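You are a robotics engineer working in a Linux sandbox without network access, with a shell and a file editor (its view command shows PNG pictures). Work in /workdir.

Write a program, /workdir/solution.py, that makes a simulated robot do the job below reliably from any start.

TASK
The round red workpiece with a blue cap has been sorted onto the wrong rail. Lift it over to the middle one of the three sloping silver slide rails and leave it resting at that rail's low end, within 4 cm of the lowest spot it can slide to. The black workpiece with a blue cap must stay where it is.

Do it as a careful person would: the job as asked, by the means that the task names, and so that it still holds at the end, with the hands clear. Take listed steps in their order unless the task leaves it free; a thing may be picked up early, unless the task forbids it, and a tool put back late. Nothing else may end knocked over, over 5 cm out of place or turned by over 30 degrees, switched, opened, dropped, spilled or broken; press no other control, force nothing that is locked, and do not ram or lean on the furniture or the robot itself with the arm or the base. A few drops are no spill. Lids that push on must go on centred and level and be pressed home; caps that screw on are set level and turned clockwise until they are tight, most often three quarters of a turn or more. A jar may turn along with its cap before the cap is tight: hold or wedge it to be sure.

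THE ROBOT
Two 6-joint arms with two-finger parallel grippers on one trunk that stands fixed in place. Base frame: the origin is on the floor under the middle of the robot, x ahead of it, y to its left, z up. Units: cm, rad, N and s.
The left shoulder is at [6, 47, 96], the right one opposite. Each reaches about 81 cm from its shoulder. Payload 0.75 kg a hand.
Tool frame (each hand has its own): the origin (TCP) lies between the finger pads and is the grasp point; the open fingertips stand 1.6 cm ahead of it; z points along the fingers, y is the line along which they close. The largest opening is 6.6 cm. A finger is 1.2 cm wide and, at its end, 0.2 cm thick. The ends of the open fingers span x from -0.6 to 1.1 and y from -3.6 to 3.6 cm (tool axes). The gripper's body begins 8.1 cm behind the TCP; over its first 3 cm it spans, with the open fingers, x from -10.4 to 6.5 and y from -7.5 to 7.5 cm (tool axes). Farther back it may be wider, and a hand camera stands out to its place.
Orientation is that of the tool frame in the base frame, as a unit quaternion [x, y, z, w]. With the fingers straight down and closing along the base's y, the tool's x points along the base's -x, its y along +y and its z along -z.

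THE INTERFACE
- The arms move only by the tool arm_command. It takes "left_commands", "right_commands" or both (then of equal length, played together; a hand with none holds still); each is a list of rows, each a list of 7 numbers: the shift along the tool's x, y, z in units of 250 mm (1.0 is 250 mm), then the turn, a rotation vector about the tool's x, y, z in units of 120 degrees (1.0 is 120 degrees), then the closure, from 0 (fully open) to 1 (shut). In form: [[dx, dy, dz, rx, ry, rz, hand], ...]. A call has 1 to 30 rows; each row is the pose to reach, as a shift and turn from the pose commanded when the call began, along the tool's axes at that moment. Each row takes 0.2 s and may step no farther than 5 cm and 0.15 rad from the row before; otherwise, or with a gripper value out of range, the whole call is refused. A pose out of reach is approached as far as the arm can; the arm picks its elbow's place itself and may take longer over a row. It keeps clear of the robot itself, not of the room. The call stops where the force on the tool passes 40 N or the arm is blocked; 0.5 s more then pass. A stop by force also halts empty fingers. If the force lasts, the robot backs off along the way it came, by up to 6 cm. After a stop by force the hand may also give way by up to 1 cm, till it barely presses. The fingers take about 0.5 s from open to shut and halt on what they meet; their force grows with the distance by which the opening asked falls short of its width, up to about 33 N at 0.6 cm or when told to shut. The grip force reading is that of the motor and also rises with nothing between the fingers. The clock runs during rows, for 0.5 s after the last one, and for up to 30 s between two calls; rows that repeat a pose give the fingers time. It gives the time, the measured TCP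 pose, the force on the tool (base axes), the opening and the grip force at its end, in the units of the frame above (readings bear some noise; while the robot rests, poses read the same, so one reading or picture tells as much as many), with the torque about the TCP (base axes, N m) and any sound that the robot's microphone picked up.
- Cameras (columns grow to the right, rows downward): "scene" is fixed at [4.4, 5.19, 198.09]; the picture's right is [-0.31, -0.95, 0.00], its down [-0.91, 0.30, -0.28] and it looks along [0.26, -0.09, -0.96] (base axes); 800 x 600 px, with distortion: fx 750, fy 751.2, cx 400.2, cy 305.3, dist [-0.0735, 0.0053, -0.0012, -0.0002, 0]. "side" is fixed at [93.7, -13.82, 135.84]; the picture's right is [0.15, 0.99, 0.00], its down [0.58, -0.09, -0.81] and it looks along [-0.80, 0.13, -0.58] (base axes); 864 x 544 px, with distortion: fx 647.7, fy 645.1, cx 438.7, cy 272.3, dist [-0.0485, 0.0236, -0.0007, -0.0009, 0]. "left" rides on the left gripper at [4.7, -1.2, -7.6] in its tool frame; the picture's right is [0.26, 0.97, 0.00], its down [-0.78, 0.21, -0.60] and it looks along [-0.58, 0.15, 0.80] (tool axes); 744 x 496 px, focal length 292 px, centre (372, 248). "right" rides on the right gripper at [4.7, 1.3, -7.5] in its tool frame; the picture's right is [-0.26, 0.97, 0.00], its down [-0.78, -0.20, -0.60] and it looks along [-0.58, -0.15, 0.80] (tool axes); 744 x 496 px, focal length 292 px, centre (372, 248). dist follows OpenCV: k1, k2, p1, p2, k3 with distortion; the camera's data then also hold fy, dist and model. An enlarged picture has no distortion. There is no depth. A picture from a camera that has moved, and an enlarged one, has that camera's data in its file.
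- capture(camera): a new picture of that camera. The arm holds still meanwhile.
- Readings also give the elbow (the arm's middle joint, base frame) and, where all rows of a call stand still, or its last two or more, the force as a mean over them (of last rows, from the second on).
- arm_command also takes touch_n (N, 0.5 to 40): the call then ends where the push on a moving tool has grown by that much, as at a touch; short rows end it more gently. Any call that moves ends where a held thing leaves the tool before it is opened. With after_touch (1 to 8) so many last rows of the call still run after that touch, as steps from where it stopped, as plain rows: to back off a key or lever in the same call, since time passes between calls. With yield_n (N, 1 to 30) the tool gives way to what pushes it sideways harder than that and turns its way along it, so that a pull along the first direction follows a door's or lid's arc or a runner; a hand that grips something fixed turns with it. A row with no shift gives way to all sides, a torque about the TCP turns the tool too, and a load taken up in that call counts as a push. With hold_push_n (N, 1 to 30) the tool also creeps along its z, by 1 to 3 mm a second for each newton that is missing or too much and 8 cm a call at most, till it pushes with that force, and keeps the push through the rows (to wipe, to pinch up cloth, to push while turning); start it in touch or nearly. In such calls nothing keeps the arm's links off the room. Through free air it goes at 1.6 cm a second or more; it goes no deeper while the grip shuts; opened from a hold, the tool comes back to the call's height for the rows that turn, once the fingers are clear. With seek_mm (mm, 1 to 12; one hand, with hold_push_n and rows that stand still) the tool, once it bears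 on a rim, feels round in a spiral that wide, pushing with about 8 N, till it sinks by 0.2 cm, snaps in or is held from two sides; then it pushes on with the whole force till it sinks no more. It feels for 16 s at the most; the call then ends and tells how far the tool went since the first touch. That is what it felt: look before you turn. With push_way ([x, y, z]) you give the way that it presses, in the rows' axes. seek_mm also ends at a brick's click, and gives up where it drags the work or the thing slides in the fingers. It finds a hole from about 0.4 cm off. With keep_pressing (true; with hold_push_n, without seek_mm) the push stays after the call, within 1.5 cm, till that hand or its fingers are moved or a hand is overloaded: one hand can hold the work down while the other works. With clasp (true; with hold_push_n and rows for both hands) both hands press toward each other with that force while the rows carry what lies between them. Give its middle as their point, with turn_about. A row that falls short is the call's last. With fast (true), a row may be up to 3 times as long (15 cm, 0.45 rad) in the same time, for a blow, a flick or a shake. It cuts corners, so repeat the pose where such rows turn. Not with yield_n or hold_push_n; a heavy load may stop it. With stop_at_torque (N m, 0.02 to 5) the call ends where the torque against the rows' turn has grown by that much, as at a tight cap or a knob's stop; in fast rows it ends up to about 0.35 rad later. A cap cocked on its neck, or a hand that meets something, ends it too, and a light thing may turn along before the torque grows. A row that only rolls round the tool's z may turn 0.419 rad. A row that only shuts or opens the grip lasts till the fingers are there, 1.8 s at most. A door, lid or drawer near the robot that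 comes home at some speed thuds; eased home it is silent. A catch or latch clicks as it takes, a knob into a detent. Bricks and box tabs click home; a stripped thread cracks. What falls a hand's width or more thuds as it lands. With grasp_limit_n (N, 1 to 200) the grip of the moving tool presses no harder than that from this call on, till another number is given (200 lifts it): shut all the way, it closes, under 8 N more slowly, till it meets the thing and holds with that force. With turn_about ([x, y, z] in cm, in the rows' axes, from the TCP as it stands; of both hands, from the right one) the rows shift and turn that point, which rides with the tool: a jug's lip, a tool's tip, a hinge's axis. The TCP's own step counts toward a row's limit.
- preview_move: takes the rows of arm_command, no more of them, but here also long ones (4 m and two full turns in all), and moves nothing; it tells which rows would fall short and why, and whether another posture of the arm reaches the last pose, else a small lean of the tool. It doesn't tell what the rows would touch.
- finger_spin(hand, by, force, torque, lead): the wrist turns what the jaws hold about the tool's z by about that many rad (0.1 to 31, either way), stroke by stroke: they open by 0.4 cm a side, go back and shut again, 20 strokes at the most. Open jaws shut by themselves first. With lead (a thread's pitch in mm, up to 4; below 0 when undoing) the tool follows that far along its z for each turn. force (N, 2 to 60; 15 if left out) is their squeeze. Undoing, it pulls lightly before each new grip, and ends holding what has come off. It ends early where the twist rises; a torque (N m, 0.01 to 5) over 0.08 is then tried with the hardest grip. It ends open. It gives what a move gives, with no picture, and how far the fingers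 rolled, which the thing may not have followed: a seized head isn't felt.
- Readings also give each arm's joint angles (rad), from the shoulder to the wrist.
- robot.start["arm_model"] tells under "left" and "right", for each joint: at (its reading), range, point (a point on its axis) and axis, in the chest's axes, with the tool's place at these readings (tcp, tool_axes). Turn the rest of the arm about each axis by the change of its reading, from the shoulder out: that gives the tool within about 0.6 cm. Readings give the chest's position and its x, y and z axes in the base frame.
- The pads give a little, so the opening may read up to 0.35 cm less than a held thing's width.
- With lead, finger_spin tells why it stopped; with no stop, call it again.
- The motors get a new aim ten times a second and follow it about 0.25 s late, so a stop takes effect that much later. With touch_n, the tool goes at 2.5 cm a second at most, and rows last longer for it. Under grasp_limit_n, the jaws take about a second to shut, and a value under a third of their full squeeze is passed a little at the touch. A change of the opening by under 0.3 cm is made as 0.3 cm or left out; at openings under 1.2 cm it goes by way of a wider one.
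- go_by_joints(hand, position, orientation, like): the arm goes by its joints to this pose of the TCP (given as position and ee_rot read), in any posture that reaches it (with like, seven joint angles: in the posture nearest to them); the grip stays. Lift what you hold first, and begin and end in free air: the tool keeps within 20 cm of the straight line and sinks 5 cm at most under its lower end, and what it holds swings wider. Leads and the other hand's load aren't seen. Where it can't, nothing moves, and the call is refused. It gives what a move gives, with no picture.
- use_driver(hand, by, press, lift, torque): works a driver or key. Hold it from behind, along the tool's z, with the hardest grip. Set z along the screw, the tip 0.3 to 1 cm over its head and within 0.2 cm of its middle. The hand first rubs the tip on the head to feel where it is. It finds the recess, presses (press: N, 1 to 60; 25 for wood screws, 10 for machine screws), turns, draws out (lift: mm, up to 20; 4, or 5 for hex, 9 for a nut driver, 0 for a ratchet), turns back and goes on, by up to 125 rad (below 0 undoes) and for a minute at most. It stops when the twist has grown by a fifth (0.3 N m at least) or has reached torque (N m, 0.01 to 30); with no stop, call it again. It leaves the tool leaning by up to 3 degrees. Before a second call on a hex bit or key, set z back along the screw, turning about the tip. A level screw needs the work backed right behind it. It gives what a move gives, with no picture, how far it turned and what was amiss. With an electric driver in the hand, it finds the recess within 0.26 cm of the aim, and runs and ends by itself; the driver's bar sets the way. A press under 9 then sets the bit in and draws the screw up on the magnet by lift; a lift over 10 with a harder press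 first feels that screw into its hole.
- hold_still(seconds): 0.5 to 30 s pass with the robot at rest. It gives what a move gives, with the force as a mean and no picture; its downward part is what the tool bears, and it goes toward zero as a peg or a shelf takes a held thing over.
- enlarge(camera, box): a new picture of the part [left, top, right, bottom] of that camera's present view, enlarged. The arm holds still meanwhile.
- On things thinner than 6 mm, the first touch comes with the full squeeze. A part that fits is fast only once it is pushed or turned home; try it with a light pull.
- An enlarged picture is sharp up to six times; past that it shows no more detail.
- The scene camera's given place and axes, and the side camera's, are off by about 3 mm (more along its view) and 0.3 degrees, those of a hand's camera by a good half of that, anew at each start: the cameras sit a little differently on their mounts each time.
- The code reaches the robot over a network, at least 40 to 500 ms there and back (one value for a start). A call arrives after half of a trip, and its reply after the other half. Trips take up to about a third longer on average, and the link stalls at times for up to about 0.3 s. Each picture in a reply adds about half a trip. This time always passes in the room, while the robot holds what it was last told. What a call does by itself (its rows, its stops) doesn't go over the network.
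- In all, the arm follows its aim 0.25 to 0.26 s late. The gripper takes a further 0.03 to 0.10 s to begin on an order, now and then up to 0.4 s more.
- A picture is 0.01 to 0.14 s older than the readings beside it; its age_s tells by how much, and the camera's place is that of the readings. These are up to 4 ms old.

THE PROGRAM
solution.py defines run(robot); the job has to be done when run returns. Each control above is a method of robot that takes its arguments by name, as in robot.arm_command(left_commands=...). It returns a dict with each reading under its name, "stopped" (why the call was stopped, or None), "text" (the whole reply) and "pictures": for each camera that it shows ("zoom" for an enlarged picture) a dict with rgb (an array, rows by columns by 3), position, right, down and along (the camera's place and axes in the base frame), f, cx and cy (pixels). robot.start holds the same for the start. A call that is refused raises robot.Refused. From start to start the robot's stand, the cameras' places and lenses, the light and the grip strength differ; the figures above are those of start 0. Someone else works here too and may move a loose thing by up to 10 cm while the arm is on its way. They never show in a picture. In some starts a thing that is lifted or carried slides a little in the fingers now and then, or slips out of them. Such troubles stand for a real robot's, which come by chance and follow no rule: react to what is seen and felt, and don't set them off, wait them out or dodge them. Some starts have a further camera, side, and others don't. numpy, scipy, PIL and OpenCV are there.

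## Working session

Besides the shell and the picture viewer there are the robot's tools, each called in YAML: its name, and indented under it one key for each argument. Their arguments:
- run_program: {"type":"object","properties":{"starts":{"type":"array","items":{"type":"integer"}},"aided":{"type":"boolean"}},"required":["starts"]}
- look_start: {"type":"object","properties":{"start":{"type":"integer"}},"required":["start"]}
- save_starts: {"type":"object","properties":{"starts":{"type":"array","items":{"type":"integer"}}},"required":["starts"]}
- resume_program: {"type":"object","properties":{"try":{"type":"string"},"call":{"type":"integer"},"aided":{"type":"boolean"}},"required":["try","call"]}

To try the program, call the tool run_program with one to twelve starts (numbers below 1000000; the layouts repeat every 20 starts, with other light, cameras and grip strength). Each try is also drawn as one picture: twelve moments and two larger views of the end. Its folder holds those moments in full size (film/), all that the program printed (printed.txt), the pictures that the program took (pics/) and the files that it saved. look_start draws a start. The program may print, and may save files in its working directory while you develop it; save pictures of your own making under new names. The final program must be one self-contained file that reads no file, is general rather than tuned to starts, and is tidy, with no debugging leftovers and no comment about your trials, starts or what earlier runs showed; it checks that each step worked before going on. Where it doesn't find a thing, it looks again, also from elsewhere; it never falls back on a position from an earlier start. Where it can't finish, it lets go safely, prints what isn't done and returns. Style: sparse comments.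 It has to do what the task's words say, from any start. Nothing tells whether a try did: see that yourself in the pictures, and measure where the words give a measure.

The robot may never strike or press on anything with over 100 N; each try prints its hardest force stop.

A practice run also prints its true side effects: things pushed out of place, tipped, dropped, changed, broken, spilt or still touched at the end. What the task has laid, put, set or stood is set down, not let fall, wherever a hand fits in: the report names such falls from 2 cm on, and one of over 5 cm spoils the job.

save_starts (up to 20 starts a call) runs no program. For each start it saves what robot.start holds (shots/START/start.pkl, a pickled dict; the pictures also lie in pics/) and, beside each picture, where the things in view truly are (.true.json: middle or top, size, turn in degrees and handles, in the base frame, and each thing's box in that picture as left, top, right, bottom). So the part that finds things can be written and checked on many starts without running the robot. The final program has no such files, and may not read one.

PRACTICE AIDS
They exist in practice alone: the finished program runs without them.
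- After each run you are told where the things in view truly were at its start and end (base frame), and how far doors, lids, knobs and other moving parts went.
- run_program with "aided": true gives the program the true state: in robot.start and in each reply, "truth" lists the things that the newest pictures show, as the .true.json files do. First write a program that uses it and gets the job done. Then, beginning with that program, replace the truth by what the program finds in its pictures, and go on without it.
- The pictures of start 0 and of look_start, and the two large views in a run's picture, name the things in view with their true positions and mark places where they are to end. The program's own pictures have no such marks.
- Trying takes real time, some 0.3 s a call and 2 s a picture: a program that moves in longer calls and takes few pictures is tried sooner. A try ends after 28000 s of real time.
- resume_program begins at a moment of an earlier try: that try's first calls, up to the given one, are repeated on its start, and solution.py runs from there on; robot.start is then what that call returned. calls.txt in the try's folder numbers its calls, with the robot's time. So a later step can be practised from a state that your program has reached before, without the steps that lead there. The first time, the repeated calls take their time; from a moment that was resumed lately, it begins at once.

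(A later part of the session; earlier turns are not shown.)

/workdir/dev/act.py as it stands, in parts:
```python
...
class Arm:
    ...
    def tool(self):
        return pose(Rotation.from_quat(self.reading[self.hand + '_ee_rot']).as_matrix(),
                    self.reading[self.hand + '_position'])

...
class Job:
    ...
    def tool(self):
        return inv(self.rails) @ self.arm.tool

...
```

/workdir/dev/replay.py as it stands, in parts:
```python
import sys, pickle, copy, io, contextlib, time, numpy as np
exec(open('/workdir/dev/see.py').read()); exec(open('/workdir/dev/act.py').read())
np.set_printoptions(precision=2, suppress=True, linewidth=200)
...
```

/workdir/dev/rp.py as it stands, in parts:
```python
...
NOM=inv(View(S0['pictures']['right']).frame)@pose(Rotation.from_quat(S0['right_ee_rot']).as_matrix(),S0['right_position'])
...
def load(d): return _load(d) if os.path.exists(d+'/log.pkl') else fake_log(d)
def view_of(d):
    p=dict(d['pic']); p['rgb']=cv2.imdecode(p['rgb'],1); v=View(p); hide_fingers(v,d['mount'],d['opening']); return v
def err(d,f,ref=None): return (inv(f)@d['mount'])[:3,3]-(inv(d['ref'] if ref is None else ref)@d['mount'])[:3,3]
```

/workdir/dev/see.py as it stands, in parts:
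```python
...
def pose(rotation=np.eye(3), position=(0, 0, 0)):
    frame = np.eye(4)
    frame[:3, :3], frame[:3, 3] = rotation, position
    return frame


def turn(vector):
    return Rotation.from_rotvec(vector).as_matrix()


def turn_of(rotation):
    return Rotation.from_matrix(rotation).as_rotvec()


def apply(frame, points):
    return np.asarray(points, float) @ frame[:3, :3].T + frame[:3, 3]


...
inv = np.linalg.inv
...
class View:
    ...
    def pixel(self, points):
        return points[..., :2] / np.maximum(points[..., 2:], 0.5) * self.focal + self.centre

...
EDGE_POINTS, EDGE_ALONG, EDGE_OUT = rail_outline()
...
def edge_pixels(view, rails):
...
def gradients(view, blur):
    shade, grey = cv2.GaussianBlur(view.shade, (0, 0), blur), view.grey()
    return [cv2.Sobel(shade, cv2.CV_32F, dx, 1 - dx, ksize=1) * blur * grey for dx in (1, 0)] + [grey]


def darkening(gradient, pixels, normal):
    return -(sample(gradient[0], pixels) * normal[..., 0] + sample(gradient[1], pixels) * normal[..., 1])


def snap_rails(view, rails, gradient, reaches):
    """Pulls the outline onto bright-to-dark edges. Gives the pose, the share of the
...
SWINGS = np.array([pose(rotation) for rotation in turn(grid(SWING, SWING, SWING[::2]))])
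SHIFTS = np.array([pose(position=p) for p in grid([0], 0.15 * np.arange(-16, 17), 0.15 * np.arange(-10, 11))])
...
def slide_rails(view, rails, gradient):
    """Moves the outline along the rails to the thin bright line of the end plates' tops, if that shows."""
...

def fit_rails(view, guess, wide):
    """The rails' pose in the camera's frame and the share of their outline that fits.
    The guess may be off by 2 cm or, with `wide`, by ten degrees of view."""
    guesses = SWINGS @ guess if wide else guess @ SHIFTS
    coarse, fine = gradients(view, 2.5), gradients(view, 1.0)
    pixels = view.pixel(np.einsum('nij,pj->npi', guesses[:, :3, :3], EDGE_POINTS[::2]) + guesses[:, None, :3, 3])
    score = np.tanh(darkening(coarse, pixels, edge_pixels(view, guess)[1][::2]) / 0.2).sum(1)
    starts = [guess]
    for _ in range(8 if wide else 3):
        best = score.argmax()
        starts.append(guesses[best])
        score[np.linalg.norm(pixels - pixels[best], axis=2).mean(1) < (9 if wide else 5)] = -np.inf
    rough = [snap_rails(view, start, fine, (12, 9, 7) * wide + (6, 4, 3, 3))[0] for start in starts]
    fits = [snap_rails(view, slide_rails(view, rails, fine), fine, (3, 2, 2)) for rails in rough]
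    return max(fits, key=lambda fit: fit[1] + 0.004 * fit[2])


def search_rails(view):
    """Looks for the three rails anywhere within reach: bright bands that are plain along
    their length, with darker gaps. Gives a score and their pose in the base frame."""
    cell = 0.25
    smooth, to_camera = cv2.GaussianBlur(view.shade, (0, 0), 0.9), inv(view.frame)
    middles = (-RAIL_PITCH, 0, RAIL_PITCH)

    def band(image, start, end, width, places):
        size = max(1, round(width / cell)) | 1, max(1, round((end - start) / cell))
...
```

View /workdir/dev/m.png

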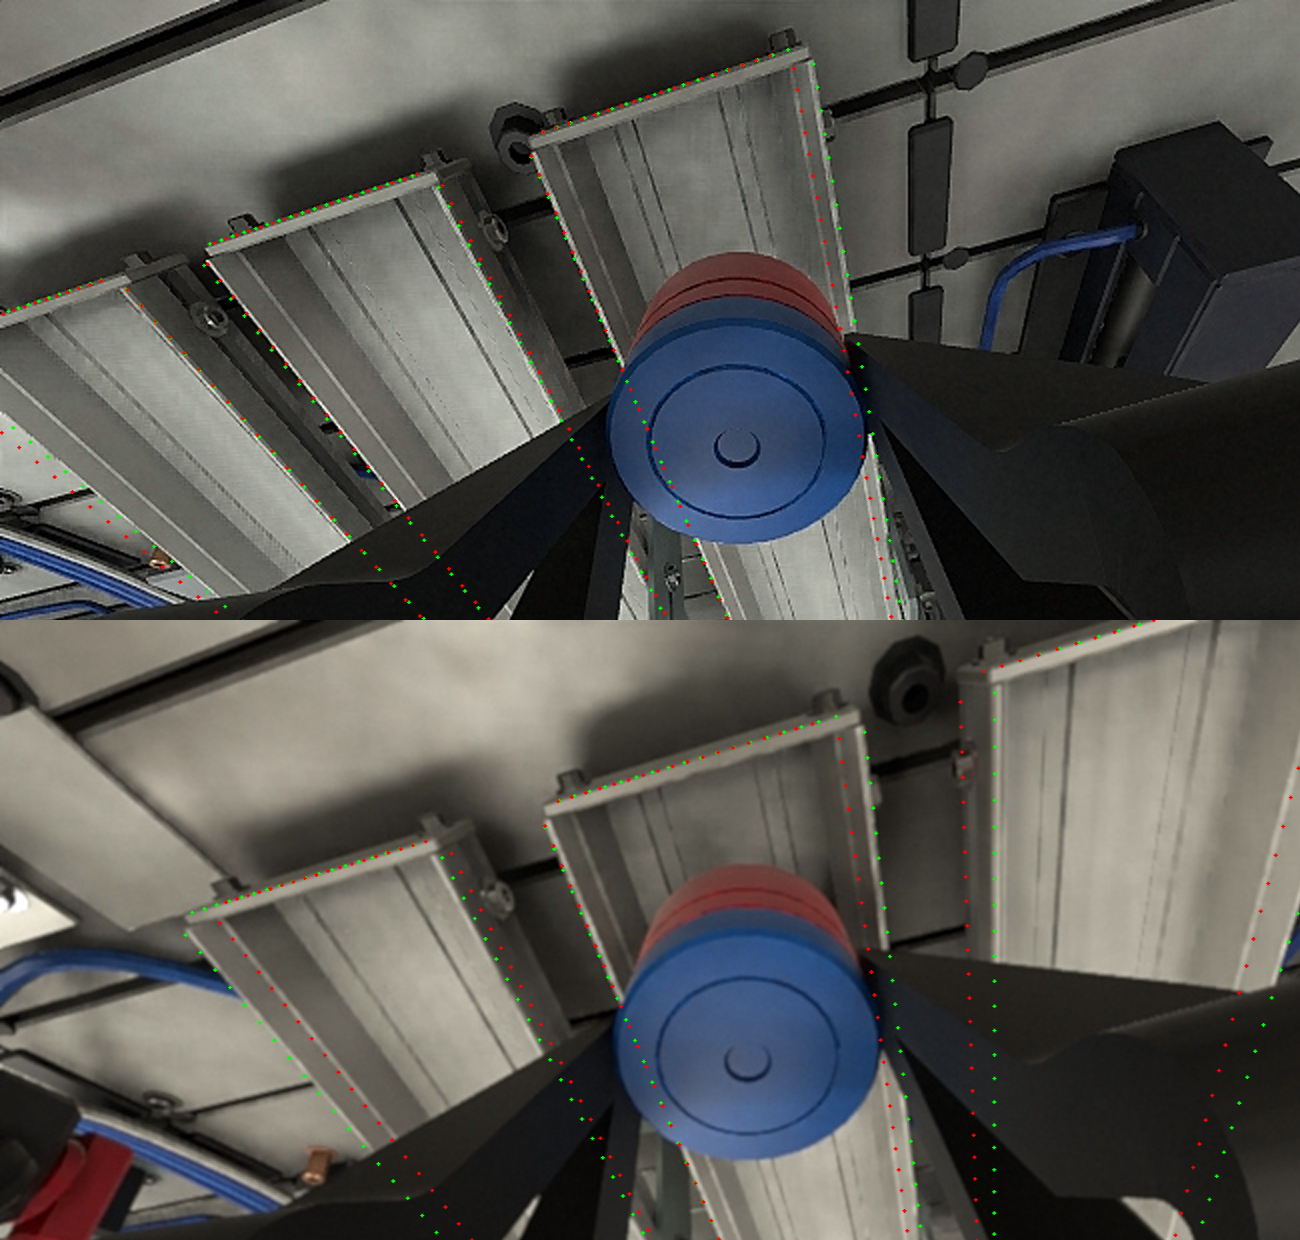

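```bash
cd /workdir && python3 - <<'E'
p='/workdir/dev/see.py'; s=open(p).read()
old=s[s.index("def fit_rails("):s.index("def search_rails(")]
new='''def rail_fits(view, guess, wide):
    """Poses of the rails that fit the picture, as `snap_rails` gives them. The guess
    may be off by 2 cm or, with `wide`, by ten degrees of view."""
    guesses = SWINGS @ guess if wide else guess @ SHIFTS
    coarse, fine = gradients(view, 2.5), gradients(view, 1.0)
    pixels = view.pixel(np.einsum('nij,pj->npi', guesses[:, :3, :3], EDGE_POINTS[::2]) + guesses[:, None, :3, 3])
    score = np.tanh(darkening(coarse, pixels, edge_pixels(view, guess)[1][::2]) / 0.2).sum(1)
    starts = [guess]
    for _ in range(8 if wide else 4):
        best = score.argmax()
        starts.append(guesses[best])
        score[np.linalg.norm(pixels - pixels[best], axis=2).mean(1) < (9 if wide else 5)] = -np.inf
    for start in starts:
        rough = snap_rails(view, start, fine, (12, 9, 7) * wide + (6, 4, 3, 3))[0]
        yield snap_rails(view, slide_rails(view, rough, fine), fine, (3, 2, 2))


def fit_rails(view, guess, leeway):
    """The rails' pose in the camera's frame within `leeway` cm of the guess, or None.
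    Ledges inside the walls fit nearly as well as their tops, so nearness to the guess counts too."""
    best, best_merit = None, 0.0
    for wide in (False, True):
        for rails, share, ends in rail_fits(view, guess, wide):
            if ends < 6:  # only the end plates tell the place along the rails
                rails = rails @ pose(position=[(inv(rails) @ guess)[0, 3], 0, 0])
            change = inv(guess) @ rails
            shift, angle = np.linalg.norm(change[:3, 3]), np.degrees(np.linalg.norm(turn_of(change[:3, :3])))
            merit = share + 0.004 * ends - LAM * (shift + angle) / leeway ** 2
            if share > 0.5 and shift < leeway and merit > best_merit:
                best, best_merit = rails, merit
                fit_rails.dbg = share, ends, wide  # dbg
        if best_merit > GOOD and leeway < 4:
            break
    return best


'''
open(p,'w').write(s.replace(old,new))
E
cat > dev/ev2.py <<'E'
"""sequential replay against truth; usage: ev2.py "[(LAM,GOOD,noise),...]" """
exec(open('/workdir/dev/rp.py').read())
import multiprocessing as mp, itertools
D=pickle.load(open('dev/set1.pkl','rb'))
def one(a):
    global LAM,GOOD
    run,(LAM,GOOD,noise)=a; out=[]; base=None; rng=np.random.default_rng(1)
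    for d in D:
        if d['name'].split('#')[0]!=run: continue
        v=view_of(d); tool=v.frame@NOM; cam=tool@inv(d['mount'])
        guess=d['guess'] if base is None else inv(cam)@base
        if noise and base is not None: guess=guess@pose(turn(rng.normal(size=3)*0.01*noise),rng.normal(size=3)*[0.5,0.5,0.3]*noise)
        t=time.process_time(); r=fit_rails(v,guess,6.5 if base is None else 3.2); t=time.process_time()-t
        base=cam@(guess if r is None else r); f=guess if r is None else r
        e=apply(inv(f),d['cc'])-d['true'] if d['true'] is not None else None
        out.append((d['name'],r is None,e,err(d,f),t,d['ends'],d['first']))
    return out
if __name__=='__main__':
    cv2.setNumThreads(1); runs=sorted({d['name'].split('#')[0] for d in D})
    with mp.Pool(2) as P:
        for prm in eval(sys.argv[1]):
            R=sum(P.map(one,[(r,prm) for r in runs],1),[]); E=np.array([r[2] for r in R if r[2] is not None])
            print(prm,'rej',sum(r[1] for r in R),'truth: max',abs(E).max(0),'n>0.4',(abs(E).max(1)>0.4).sum(),'of',len(E),'t %.2f'%np.mean([r[4] for r in R]),[(r[0],r[2].round(1).tolist()) for r in R if r[2] is not None and abs(r[2]).max()>0.4][:5])
            print('     unlabelled vs ref:',[(r[0][4:],r[3].round(1).tolist()) for r in R if r[2] is None and r[5]>15 and not r[6] and abs(r[3]).max()>0.5][:12],flush=True)
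E
export OMP_NUM_THREADS=1 OPENBLAS_NUM_THREADS=1; python3 dev/ev2.py "[(0,0.85,0),(0.3,0.8,0),(0.5,0.78,0),(0.8,0.75,0),(0.5,0.78,1)]"
```

```text
(0, 0.85, 0) rej 0 truth: max [0.6  0.44 0.89] n>0.4 22 of 361 t 0.10 [('010_start11#20', [0.1, 0.0, 0.8]), ('010_start17#20', [0.1, 0.1, 0.9]), ('010_start19#25', [0.0, 0.4, 0.7]), ('010_start19#27', [0.1, 0.4, 0.6]), ('013_start21#23', [-0.0, 0.4, 0.8])]
     unlabelled vs ref: [('start17#24', [-0.0, 0.5, 0.8]), ('start17#26', [-0.1, 0.5, 0.8]), ('start17#28', [-0.2, 0.7, 1.6]), ('start27#36', [0.0, 0.0, -0.8]), ('start100#29', [-0.0, 0.1, -1.0]), ('start102#13', [-0.1, 0.2, 0.6]), ('start104#21', [-0.0, 0.5, 0.9]), ('start107#27', [0.0, 0.7, -0.0]), ('start108#17', [-0.0, 0.3, 0.9]), ('start108#21', [-0.1, 0.5, 0.8]), ('start108#45', [-0.5, 0.7, 1.6]), ('start108#65', [0.0, -0.5, -0.9])]
(0.3, 0.8, 0) rej 0 truth: max [0.19 0.17 0.43] n>0.4 1 of 361 t 0.09 [('014_start2#23', [0.0, -0.2, -0.4])]
     unlabelled vs ref: [('start17#28', [-0.1, 0.2, 0.9]), ('start27#36', [0.0, 0.0, -0.8]), ('start100#29', [-0.0, 0.1, -1.0]), ('start100#35', [0.1, -0.5, -0.8]), ('start102#19', [-0.0, -0.5, -0.9]), ('start103#23', [-0.0, 0.1, -1.0]), ('start107#19', [0.0, -0.5, -0.9]), ('start107#21', [0.0, -0.4, -0.8]), ('start107#23', [0.1, -0.4, -0.8]), ('start107#25', [0.1, -0.4, -0.8]), ('start107#27', [0.1, 0.3, -0.8]), ('start108#17', [-0.0, 0.3, 0.9])]
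(0.5, 0.78, 0) rej 0 truth: max [0.19 0.17 0.43] n>0.4 1 of 361 t 0.10 [('014_start2#23', [0.0, -0.2, -0.4])]
     unlabelled vs ref: [('start17#28', [-0.1, 0.2, 0.9]), ('start27#36', [0.0, 0.0, -0.8]), ('start5#33', [-0.5, -0.9, 0.6]), ('start5#35', [0.2, -0.9, 0.5]), ('start100#29', [-0.0, 0.1, -1.0]), ('start100#35', [0.1, -0.5, -0.8]), ('start102#19', [-0.0, -0.5, -0.9]), ('start103#23', [-0.0, 0.1, -1.0]), ('start107#19', [0.0, -0.5, -0.9]), ('start107#21', [0.0, -0.4, -0.8]), ('start107#23', [0.1, -0.4, -0.8]), ('start107#25', [0.1, -0.4, -0.8])]
(0.8, 0.75, 0) rej 0 truth: max [0.19 0.17 0.43] n>0.4 1 of 361 t 0.10 [('014_start2#23', [0.0, -0.2, -0.4])]
     unlabelled vs ref: [('start17#28', [-0.1, 0.2, 0.9]), ('start27#36', [0.0, 0.0, -0.8]), ('start5#33', [-0.5, -0.9, 0.6]), ('start5#35', [0.2, -0.9, 0.5]), ('start100#29', [-0.0, 0.1, -1.0]), ('start100#35', [0.1, -0.5, -0.8]), ('start102#19', [-0.0, -0.5, -0.9]), ('start103#23', [-0.0, 0.1, -1.0]), ('start106#19', [0.0, -0.5, -0.9]), ('start106#21', [0.1, -0.5, -0.8]), ('start106#23', [0.1, -0.4, -0.7]), ('start106#25', [0.1, -0.5, -0.8])]
(0.5, 0.78, 1) rej 0 truth: max [0.39 2.61 1.51] n>0.4 9 of 361 t 0.14 [('010_start20#30', [-0.1, -0.1, 0.7]), ('010_start20#46', [-0.1, 0.7, 1.5]), ('013_start21#25', [0.0, 0.4, 0.7]), ('013_start21#27', [-0.0, 0.4, 0.7]), ('013_start31#26', [0.0, 0.3, 0.6])]
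     unlabelled vs ref: [('start17#26', [-0.1, 0.5, 0.8]), ('start17#28', [-0.2, 0.7, 1.6]), ('start24#29', [0.1, 0.3, 0.5]), ('start27#36', [0.0, 0.0, -0.8]), ('start2#34', [-0.7, -0.0, 1.9]), ('start100#29', [-0.0, 0.1, -1.0]), ('start100#35', [0.1, -0.5, -0.8]), ('start100#39', [-0.0, 0.4, 0.9]), ('start100#41', [-0.2, 0.9, 1.9]), ('start100#43', [-0.2, 0.9, 2.0]), ('start100#45', [-0.3, -0.4, 2.5]), ('start100#47', [-0.3, 0.8, 1.8])]
```

```bash
cd /workdir; ls; ls dev; cat dev/see.py
```

```text
__pycache__
dev
pics
runs
shots
solution.py
start0
act.py
act_v1.py
act_v2.py
act_v3.py
addtruth.py
base.py
build.sh
drop.py
ev.py
ev2.py
exp1.py
final.sh
final_v1.py
hyst.py
keep.pkl
lag.py
loose.py
m.jpg
m.png
m0.jpg
m1.jpg
m2.jpg
m3.jpg
meas.py
mkdrop.py
mkloose.sh
mkplace.py
mkset.py
mont.py
rect.py
relabel.py
replay.py
rp.py
see.py
see_v1.py
see_v2.py
set1.pkl
sim.py
t1.py
t10.py
t11.py
t12.py
t13.py
t14.py
t15.py
t16.py
t17.py
t18.py
t19.py
t2.py
t20.py
t21.py
t3.py
t4.py
t5.py
t6.py
t7.py
t8.py
t9.py
tail.py
import cv2
import numpy as np
from scipy.ndimage import map_coordinates
from scipy.spatial.transform import Rotation

# Part sizes in cm. Rail frame: origin on the middle rail's floor at its low
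# end, x up the slope, y across the rails, z out of the floor.
SLOPE = np.radians(21)
RAIL_PITCH, RAIL_HALF, RAIL_LENGTH, WALL = 7.63, 2.78, 24.0, 1.35
RADIUS, BODY, HEIGHT, CHAMFER = 1.95, 2.5, 3.5, 0.12
LOWEST = 2.15
BLUE, RED = 0.16, 0.12
FINGERTIP = 1.6


def pose(rotation=np.eye(3), position=(0, 0, 0)):
    frame = np.eye(4)
    frame[:3, :3], frame[:3, 3] = rotation, position
    return frame


def turn(vector):
    return Rotation.from_rotvec(vector).as_matrix()


def turn_of(rotation):
    return Rotation.from_matrix(rotation).as_rotvec()


def apply(frame, points):
    return np.asarray(points, float) @ frame[:3, :3].T + frame[:3, 3]


def unit(vector):
    return vector / np.linalg.norm(vector, axis=-1, keepdims=True)


inv = np.linalg.inv


def sample(image, pixels):
    order = 0 if image.dtype == bool else 1
    return map_coordinates(image, [pixels[..., 1], pixels[..., 0]], order=order, mode='nearest')


class View:
    """An undistorted picture with its camera."""

    def __init__(self, picture):
        self.focal = np.array([picture['f'], picture.get('fy', picture['f'])], float)
        self.centre = np.array([picture['cx'], picture['cy']], float) - 0.5
        axes = np.column_stack([picture[k] for k in ('right', 'down', 'along')])
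        self.frame = pose(Rotation.from_matrix(axes).as_matrix(), picture['position'])
        self.matrix = np.array([[self.focal[0], 0, self.centre[0]], [0, self.focal[1], self.centre[1]], [0, 0, 1]])
        rgb = np.ascontiguousarray(picture['rgb'], np.uint8)
        if picture.get('dist') is not None:
            rgb = cv2.undistort(rgb, self.matrix, np.array(picture['dist'], float))
        self.rgb = rgb.astype(np.float32)
        self.shade = np.log(self.rgb.mean(2) + 20)
        self.free = np.zeros(rgb.shape[:2], np.uint8)
        self.free[3:-3, 3:-3] = 1
        self.between_fingers = lambda points: False
        r, g, b = cv2.split(cv2.GaussianBlur(self.rgb, (0, 0), 0.8))
        self.blue = (b - r) / (b + r + 20)
        self.red = (r - np.maximum(g, b)) / (r + g + 20)
        self.tints = [cv2.GaussianBlur(tint, (0, 0), 0.6) for tint in (b - r, r - g)]

    def pixel(self, points):
        return points[..., :2] / np.maximum(points[..., 2:], 0.5) * self.focal + self.centre

    def ray(self, pixels):
        flat = (np.asarray(pixels, float) - self.centre) / self.focal
        return unit(np.concatenate([flat, np.ones(flat.shape[:-1] + (1,))], -1))

    def cover(self, points, margin=0):
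        """The mask of a convex body given by its points, `margin` px wider all round."""
        hull = cv2.convexHull(self.pixel(points).clip(-5000, 5000).round().astype(np.int32))
        mask = cv2.fillConvexPoly(np.zeros_like(self.free), hull, 1)
        return (cv2.polylines(mask, [hull], True, 1, 2 * margin) if margin else mask) > 0

    def grey(self):
        """1 where neither a finger nor anything blue hides the rails."""
        blue = cv2.dilate((self.blue > BLUE).astype(np.uint8), np.ones((9, 9), np.uint8))
        return (self.free > blue).astype(np.float32)


def rail_outline():
    """Points on the rails' outer top edges, with the edges' directions and outward normals."""
    rows = []
    for middle in (-RAIL_PITCH, 0, RAIL_PITCH):
        for side in (-1, 1):
            for x in np.geomspace(8.3, 7 + RAIL_LENGTH, 32) - 8:
                rows.append([x, middle + side * RAIL_HALF, WALL, 1, 0, 0, 0, side, 0])
        for y in np.linspace(-2.4, 2.4, 18):
            rows.append([0, middle + y, WALL - 0.05, 0, 1, 0, -1, 0, 0])
    return np.split(np.array(rows), 3, axis=1)


EDGE_POINTS, EDGE_ALONG, EDGE_OUT = rail_outline()
END_EDGE = EDGE_ALONG[:, 1] > 0
EDGE_GLOW = 0.6  # px by which blur widens the thin bright wall tops


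def edge_pixels(view, rails):
    at = view.pixel(apply(rails, EDGE_POINTS))
    along = view.pixel(apply(rails, EDGE_POINTS + 0.1 * EDGE_ALONG)) - at
    out = view.pixel(apply(rails, EDGE_POINTS + 0.1 * EDGE_OUT)) - at
    normal = unit(along[:, ::-1] * [1, -1] + 1e-9)
    normal *= np.sign((normal * out).sum(1, keepdims=True))
    return at + EDGE_GLOW * normal, normal


def gradients(view, blur):
    shade, grey = cv2.GaussianBlur(view.shade, (0, 0), blur), view.grey()
    return [cv2.Sobel(shade, cv2.CV_32F, dx, 1 - dx, ksize=1) * blur * grey for dx in (1, 0)] + [grey]


def darkening(gradient, pixels, normal):
    return -(sample(gradient[0], pixels) * normal[..., 0] + sample(gradient[1], pixels) * normal[..., 1])


def snap_rails(view, rails, gradient, reaches):
    """Pulls the outline onto bright-to-dark edges. Gives the pose, the share of the
    visible outline that lies on such an edge, and the number of points on the end plates."""
    for reach in reaches:
        at, normal = edge_pixels(view, rails)
        steps = np.arange(-reach, reach + 0.1, 0.5)
        fall = darkening(gradient, at[:, None] + steps[:, None] * normal[:, None], normal[:, None])
        peak = np.zeros(fall.shape, bool)
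        peak[:, 1:-1] = (fall[:, 1:-1] > fall[:, :-2]) & (fall[:, 1:-1] >= fall[:, 2:])
        merit = peak * np.tanh(fall / 0.25) * np.exp(-0.7 * (steps / reach) ** 2)
        best = merit.argmax(1).clip(1, len(steps) - 2)
        rows = np.arange(len(at))
        a, b, c = (fall[rows, best + k] for k in (-1, 0, 1))
        offset = steps[best] + 0.25 * np.clip((a - c) / (a - 2 * b + c - 1e-9), -1, 1)
        visible = sample(gradient[2], at) > 0.99
        found = visible & (merit[rows, best] > 0.08)
        if found.sum() < 30:
            return rails, 0.0, 0
        basis = np.vstack([np.zeros(6), np.diag([1e-4] * 3 + [1e-3] * 3)])
        moved = np.array([view.pixel(apply(rails @ pose(turn(k[:3]), k[3:]), EDGE_POINTS)) for k in basis])
        slope = (((moved[1:] - moved[0]) * normal).sum(2) / basis[1:].sum(1)[:, None]).T[found]
        step = np.zeros(6)
        for _ in range(5):
            weight = 1 / (1 + ((offset[found] - slope @ step) / (0.25 * reach)) ** 2) ** 2
            lhs = slope.T @ (slope * weight[:, None]) + np.diag([3e3] * 3 + [2.0] * 3)
            step = np.linalg.solve(lhs, slope.T @ (weight * offset[found]))
        rails = rails @ pose(turn(step[:3]), step[3:])
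    on_edge = found & (np.abs(offset) < 1.0)
    return rails, on_edge.sum() / max(visible.sum(), 70), int((on_edge & END_EDGE).sum())


def grid(*axes):
    return np.stack(np.meshgrid(*axes), -1).reshape(-1, len(axes))


SWING = 0.012 * np.arange(-14, 15)
SWINGS = np.array([pose(rotation) for rotation in turn(grid(SWING, SWING, SWING[::2]))])
SHIFTS = np.array([pose(position=p) for p in grid([0], 0.15 * np.arange(-16, 17), 0.15 * np.arange(-10, 11))])
SLIDES = 0.04 * np.arange(-100, 101)


def slide_rails(view, rails, gradient):
    """Moves the outline along the rails to the thin bright line of the end plates' tops, if that shows."""
    normal = edge_pixels(view, rails)[1][END_EDGE]
    pixels = view.pixel(apply(rails, EDGE_POINTS[END_EDGE] + SLIDES[:, None, None] * [1, 0, 0]))
    fall = np.tanh(darkening(gradient, pixels + EDGE_GLOW * normal, normal) / 0.25).mean(1)
    line = np.minimum(fall[:-6], -fall[6:])
    return rails @ pose(position=[SLIDES[line.argmax()] * (line.max() > 0.08), 0, 0])


def rail_fits(view, guess, wide):
    """Poses of the rails that fit the picture, as `snap_rails` gives them. The guess
    may be off by 2 cm or, with `wide`, by ten degrees of view."""
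    guesses = SWINGS @ guess if wide else guess @ SHIFTS
    coarse, fine = gradients(view, 2.5), gradients(view, 1.0)
    pixels = view.pixel(np.einsum('nij,pj->npi', guesses[:, :3, :3], EDGE_POINTS[::2]) + guesses[:, None, :3, 3])
    score = np.tanh(darkening(coarse, pixels, edge_pixels(view, guess)[1][::2]) / 0.2).sum(1)
    starts = [guess]
    for _ in range(8 if wide else 4):
        best = score.argmax()
        starts.append(guesses[best])
        score[np.linalg.norm(pixels - pixels[best], axis=2).mean(1) < (9 if wide else 5)] = -np.inf
    for start in starts:
        rough = snap_rails(view, start, fine, (12, 9, 7) * wide + (6, 4, 3, 3))[0]
        yield snap_rails(view, slide_rails(view, rough, fine), fine, (3, 2, 2))


def fit_rails(view, guess, leeway):
    """The rails' pose in the camera's frame within `leeway` cm of the guess, or None.
    Ledges inside the walls fit nearly as well as their tops, so nearness to the guess counts too."""
    best, best_merit = None, 0.0
    for wide in (False, True):
        for rails, share, ends in rail_fits(view, guess, wide):
            if ends < 6:  # only the end plates tell the place along the rails
                rails = rails @ pose(position=[(inv(rails) @ guess)[0, 3], 0, 0])
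            change = inv(guess) @ rails
            shift, angle = np.linalg.norm(change[:3, 3]), np.degrees(np.linalg.norm(turn_of(change[:3, :3])))
            merit = share + 0.004 * ends - LAM * (shift + angle) / leeway ** 2
            if share > 0.5 and shift < leeway and merit > best_merit:
                best, best_merit = rails, merit
                fit_rails.dbg = share, ends, wide  # dbg
        if best_merit > GOOD and leeway < 4:
            break
    return best


def search_rails(view):
    """Looks for the three rails anywhere within reach: bright bands that are plain along
    their length, with darker gaps. Gives a score and their pose in the base frame."""
    cell = 0.25
    smooth, to_camera = cv2.GaussianBlur(view.shade, (0, 0), 0.9), inv(view.frame)
    middles = (-RAIL_PITCH, 0, RAIL_PITCH)

    def band(image, start, end, width, places):
        size = max(1, round(width / cell)) | 1, max(1, round((end - start) / cell))
        mean = cv2.blur(image, size, anchor=(size[0] // 2, 0))
        mean = np.roll(mean, -round(start / cell), 0)
        return sum(np.roll(mean, -round(y / cell), 1) for y in places) / len(places)

    def best_in(frame, low, high):
        shape = np.round((np.array(high) - low) / cell).astype(int)
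        plane = np.array([[0, cell, low[0]], [cell, 0, low[1]], [0, 0, WALL], [0, 0, 1]])
        warp = view.matrix @ (to_camera @ frame)[:3] @ plane
        flat = cv2.warpPerspective(smooth, warp, (int(shape[1]), int(shape[0])), borderMode=cv2.BORDER_REPLICATE,
                                   flags=cv2.INTER_LINEAR | cv2.WARP_INVERSE_MAP)
        across, up = (cv2.Sobel(flat, cv2.CV_32F, dx, 1 - dx, ksize=1) for dx in (1, 0))
        sides, marks = np.tanh(across / 0.15), np.tanh((up / 0.15) ** 2)
        score = 0.5 * (band(sides, 0, RAIL_LENGTH, 0, [y - RAIL_HALF for y in middles])
                       - band(sides, 0, RAIL_LENGTH, 0, [y + RAIL_HALF for y in middles]))
        gaps = (-RAIL_PITCH / 2, RAIL_PITCH / 2)
        bright = band(flat, 1, RAIL_LENGTH, 4.5, middles) - band(flat, 1, RAIL_LENGTH, 1.5, gaps)
        score += 0.7 * np.tanh(bright / 0.5)
        score += band(marks, 1, RAIL_LENGTH, 1.5, gaps) - 3 * band(marks, 1.8, RAIL_LENGTH + 0.2, 4.5, middles)
        score += 0.1 * band(marks, -0.5, 0.25, 4.5, middles)
        score += 0.1 * band(marks, RAIL_LENGTH + 0.25, RAIL_LENGTH + 1.25, 4.5, middles)
        score = score[:-round((RAIL_LENGTH + 1.5) / cell)]
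        i, j = np.unravel_index(score.argmax(), score.shape)
        return float(score[i, j]), frame @ pose(position=[low[0] + i * cell, low[1] + j * cell, 0])

    def sloped(yaw, position):
        return pose(turn([0, 0, np.radians(yaw)]) @ turn([0, -SLOPE, 0]), position)

    rough = max((best_in(sloped(yaw, [0, 0, height]), (15, -50), (105, 50)) + (yaw,)
                 for yaw in range(-24, 25, 3) for height in range(45, 86, 2)), key=lambda item: item[0])
    return max((best_in(sloped(rough[2] + yaw, apply(rough[1], [0, 0, rise])), (-6, -18), (34, 18))
                for yaw in np.arange(-2, 2.1, 0.5) for rise in np.arange(-3, 3.1, 0.5)), key=lambda item: item[0])


def finger_corners(opening, side, back):
    """A finger's outline as the hand camera sees it, from its tip to `back` cm behind (tool frame)."""
    y = side * opening / 2
    tip = np.array([[0.94, y, FINGERTIP], [-0.09, y, FINGERTIP]])
    root = tip + back * np.array([[0.17, side * 0.535, -1], [-0.18, 0, -1]])
    return np.array([root[0], tip[0], tip[1], root[1]])


def fit_mount(views, tool, opening):
    """Corrects the tool's pose in the hand camera's frame by the outline of the open fingers."""
    points, along = [], []
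    for side in (-1, 1):
        corners = finger_corners(opening, side, 2.6)
        for a, b, count in zip(corners, corners[1:], (14, 8, 14)):
            points += [a + t * (b - a) for t in np.linspace(0.12, 0.88, count)]
            along += [side * unit(b - a)] * count
    points, view = np.array(points), views[0]

    def pixels(shift):
        return view.pixel(apply(tool, points + shift))

    normal = unit(pixels(0.05 * np.array(along)) - pixels(0))[:, ::-1] * [1, -1]
    slopes = [gradients(v, 1.2) for v in views]
    best = np.zeros(3)
    for step, count in ((0.06, 10), (0.015, 5)):
        shifts = best + grid(*[step * np.arange(-count, count + 1)] * 3)
        at = pixels(shifts[:, None])
        score = np.mean([np.tanh(darkening(g, at, normal) / 0.6).mean(1) for g in slopes], 0)
        best = shifts[(score - 0.05 * (shifts ** 2).sum(1)).argmax()]
    return tool @ pose(position=best)


def hide_fingers(view, tool, opening):
    for side in (-1, 1):
        view.free[view.cover(apply(tool, finger_corners(opening, side, 7.5)), 6)] = 0
    view.between_fingers = lambda points: np.abs(apply(inv(tool), points)[:, 1]) < opening / 2 + 0.3


def rings(*radius_and_height):
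    angle = np.linspace(0, 2 * np.pi, 180, endpoint=False)
    return np.vstack([np.column_stack([r * np.cos(angle), r * np.sin(angle), np.full(180, h)])
                      for r, h in radius_and_height])


# Workpiece frame: origin in the middle of its foot, z toward the cap.
CAP_POINTS = rings((RADIUS - CHAMFER, HEIGHT), (RADIUS, HEIGHT - CHAMFER), (RADIUS, BODY))
BODY_POINTS = rings((RADIUS, BODY), (RADIUS, 0))
COMPASS = rings((1, 0))[::2, :2]


def piece_edges(view, piece, reach):
    """Silhouette points of cap and body with their outward directions, the distance from
    each to the edge of its colour (nan where there is none), and which are the cap's."""
    steps, rows = np.arange(-reach, reach + 0.1, 0.25), []
    cap_in_front = inv(piece)[2, 3] > BODY
    for is_cap, points, tint, strong in ((True, CAP_POINTS, view.tints[0], view.blue > BLUE),
                                         (False, BODY_POINTS, view.tints[1], view.red > RED)):
        rim = points[(view.pixel(apply(piece, points)) @ COMPASS.T).argmax(0)]
        at = view.pixel(apply(piece, rim))
        line = at[:, None] + steps[:, None] * COMPASS[:, None]
        fall = sample(tint, line - 0.75 * COMPASS[:, None]) - sample(tint, line + 0.75 * COMPASS[:, None])
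        offset = steps[fall.argmax(1)]
        edge = at + offset[:, None] * COMPASS
        found = (fall.max(1) > 5) & sample(strong, edge - 2.5 * COMPASS)
        shown = sample(view.free > 0, at) | view.between_fingers(apply(piece, rim))
        shown &= (rim[:, 2] != BODY) | (is_cap == cap_in_front)
        rows.append(np.column_stack([rim, COMPASS, np.where(found, offset, np.nan), [is_cap] * len(rim)])[shown])
    rows = np.vstack(rows)
    return rows[:, :3], rows[:, 3:5], rows[:, 5], rows[:, 6] > 0


def fit_piece(view, piece, stiffness=300):
    """Pulls the workpiece's silhouette onto the edges of its blue and its red; `stiffness` holds
    its axis to the guess. Gives its pose in the camera's frame and the share of the outline that fits."""
    basis = np.diag([1e-4] * 2 + [1e-3] * 3)
    top, leaning = pose(position=[0, 0, HEIGHT]), np.zeros(2)

    def moved(step):
        return piece @ top @ pose(turn([*step[:2], 0]), step[2:]) @ inv(top)

    for reach in (12, 9, 7, 5, 3, 2, 2):
        rim, out, offset, is_cap = piece_edges(view, piece, reach)
        trust, found = np.where(is_cap, 1.0, 0.1), ~np.isnan(offset)
        if found.sum() < 30:
            return piece, 0.0
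        at = view.pixel(apply(piece, rim))
        slope = np.array([((view.pixel(apply(moved(k), rim)) - at) * out).sum(1) / k.sum() for k in basis]).T[found]
        prior, step = np.diag([stiffness] * 2 + [0.1] * 3), np.zeros(5)
        for scale in (2, 1, 0.5, 0.3, 0.3):
            weight = trust[found] / (1 + ((offset[found] - slope @ step) / (scale * reach)) ** 2) ** 2
            step = np.linalg.solve(slope.T @ (slope * weight[:, None]) + prior,
                                   slope.T @ (weight * offset[found]) - prior @ np.r_[leaning, 0, 0, 0])
        piece, leaning = moved(step), leaning + step[:2]
    return piece, float(trust[np.abs(offset) < 1.0].sum() / max(trust.sum(), 60))


def standing(axis, position):
    """A pose with its z along `axis`."""
    return pose(Rotation.align_vectors([axis], [[0, 0, 1]])[0].as_matrix(), position)


def looks_red(view, piece):
    """Whether the body shows red next to the cap."""
    band = view.cover(apply(piece, rings((RADIUS, BODY), (RADIUS, WALL))))
    shown = band & ~view.cover(apply(piece, CAP_POINTS), 1) & (view.free > 0)
    return shown.sum() >= 15 and np.percentile(view.red[shown], 65) > RED


def find_pieces(view, upright):
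    """Poses (camera frame) of the things with a round blue cap and red beside it,
    in any attitude. Where the picture leaves the axis open, it is taken as `upright`."""
    blue = cv2.morphologyEx((view.blue > BLUE).astype(np.uint8), cv2.MORPH_OPEN, np.ones((5, 5), np.uint8))
    red = view.ray(np.argwhere(view.red > 1.3 * RED)[:, ::-1])
    for contour in cv2.findContours(blue, cv2.RETR_EXTERNAL, cv2.CHAIN_APPROX_NONE)[0]:
        if cv2.contourArea(contour) < 300:
            continue
        rays = view.ray(contour[:, 0])
        middle = unit(rays.mean(0))
        size = np.percentile(np.arccos((rays @ middle).clip(-1, 1)), 85)
        beside = red[red @ middle > np.cos(1.9 * size)]
        if len(beside) < 15:
            continue
        away = unit(np.cross(middle, np.cross(middle, beside.mean(0))))
        axes = [upright] + [np.sin(tilt) * away - np.cos(tilt) * middle for tilt in np.radians(np.arange(15, 125, 15))]
        centre = middle * RADIUS / np.tan(size)
        fits = [fit_piece(view, standing(axis, centre - (HEIGHT - 0.5) * axis)) for axis in axes]
        piece, share = max(fits, key=lambda fit: fit[1] + 0.08 * (fit is fits[0]))
        if share > 0.5 and looks_red(view, piece):
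            yield piece, share
```

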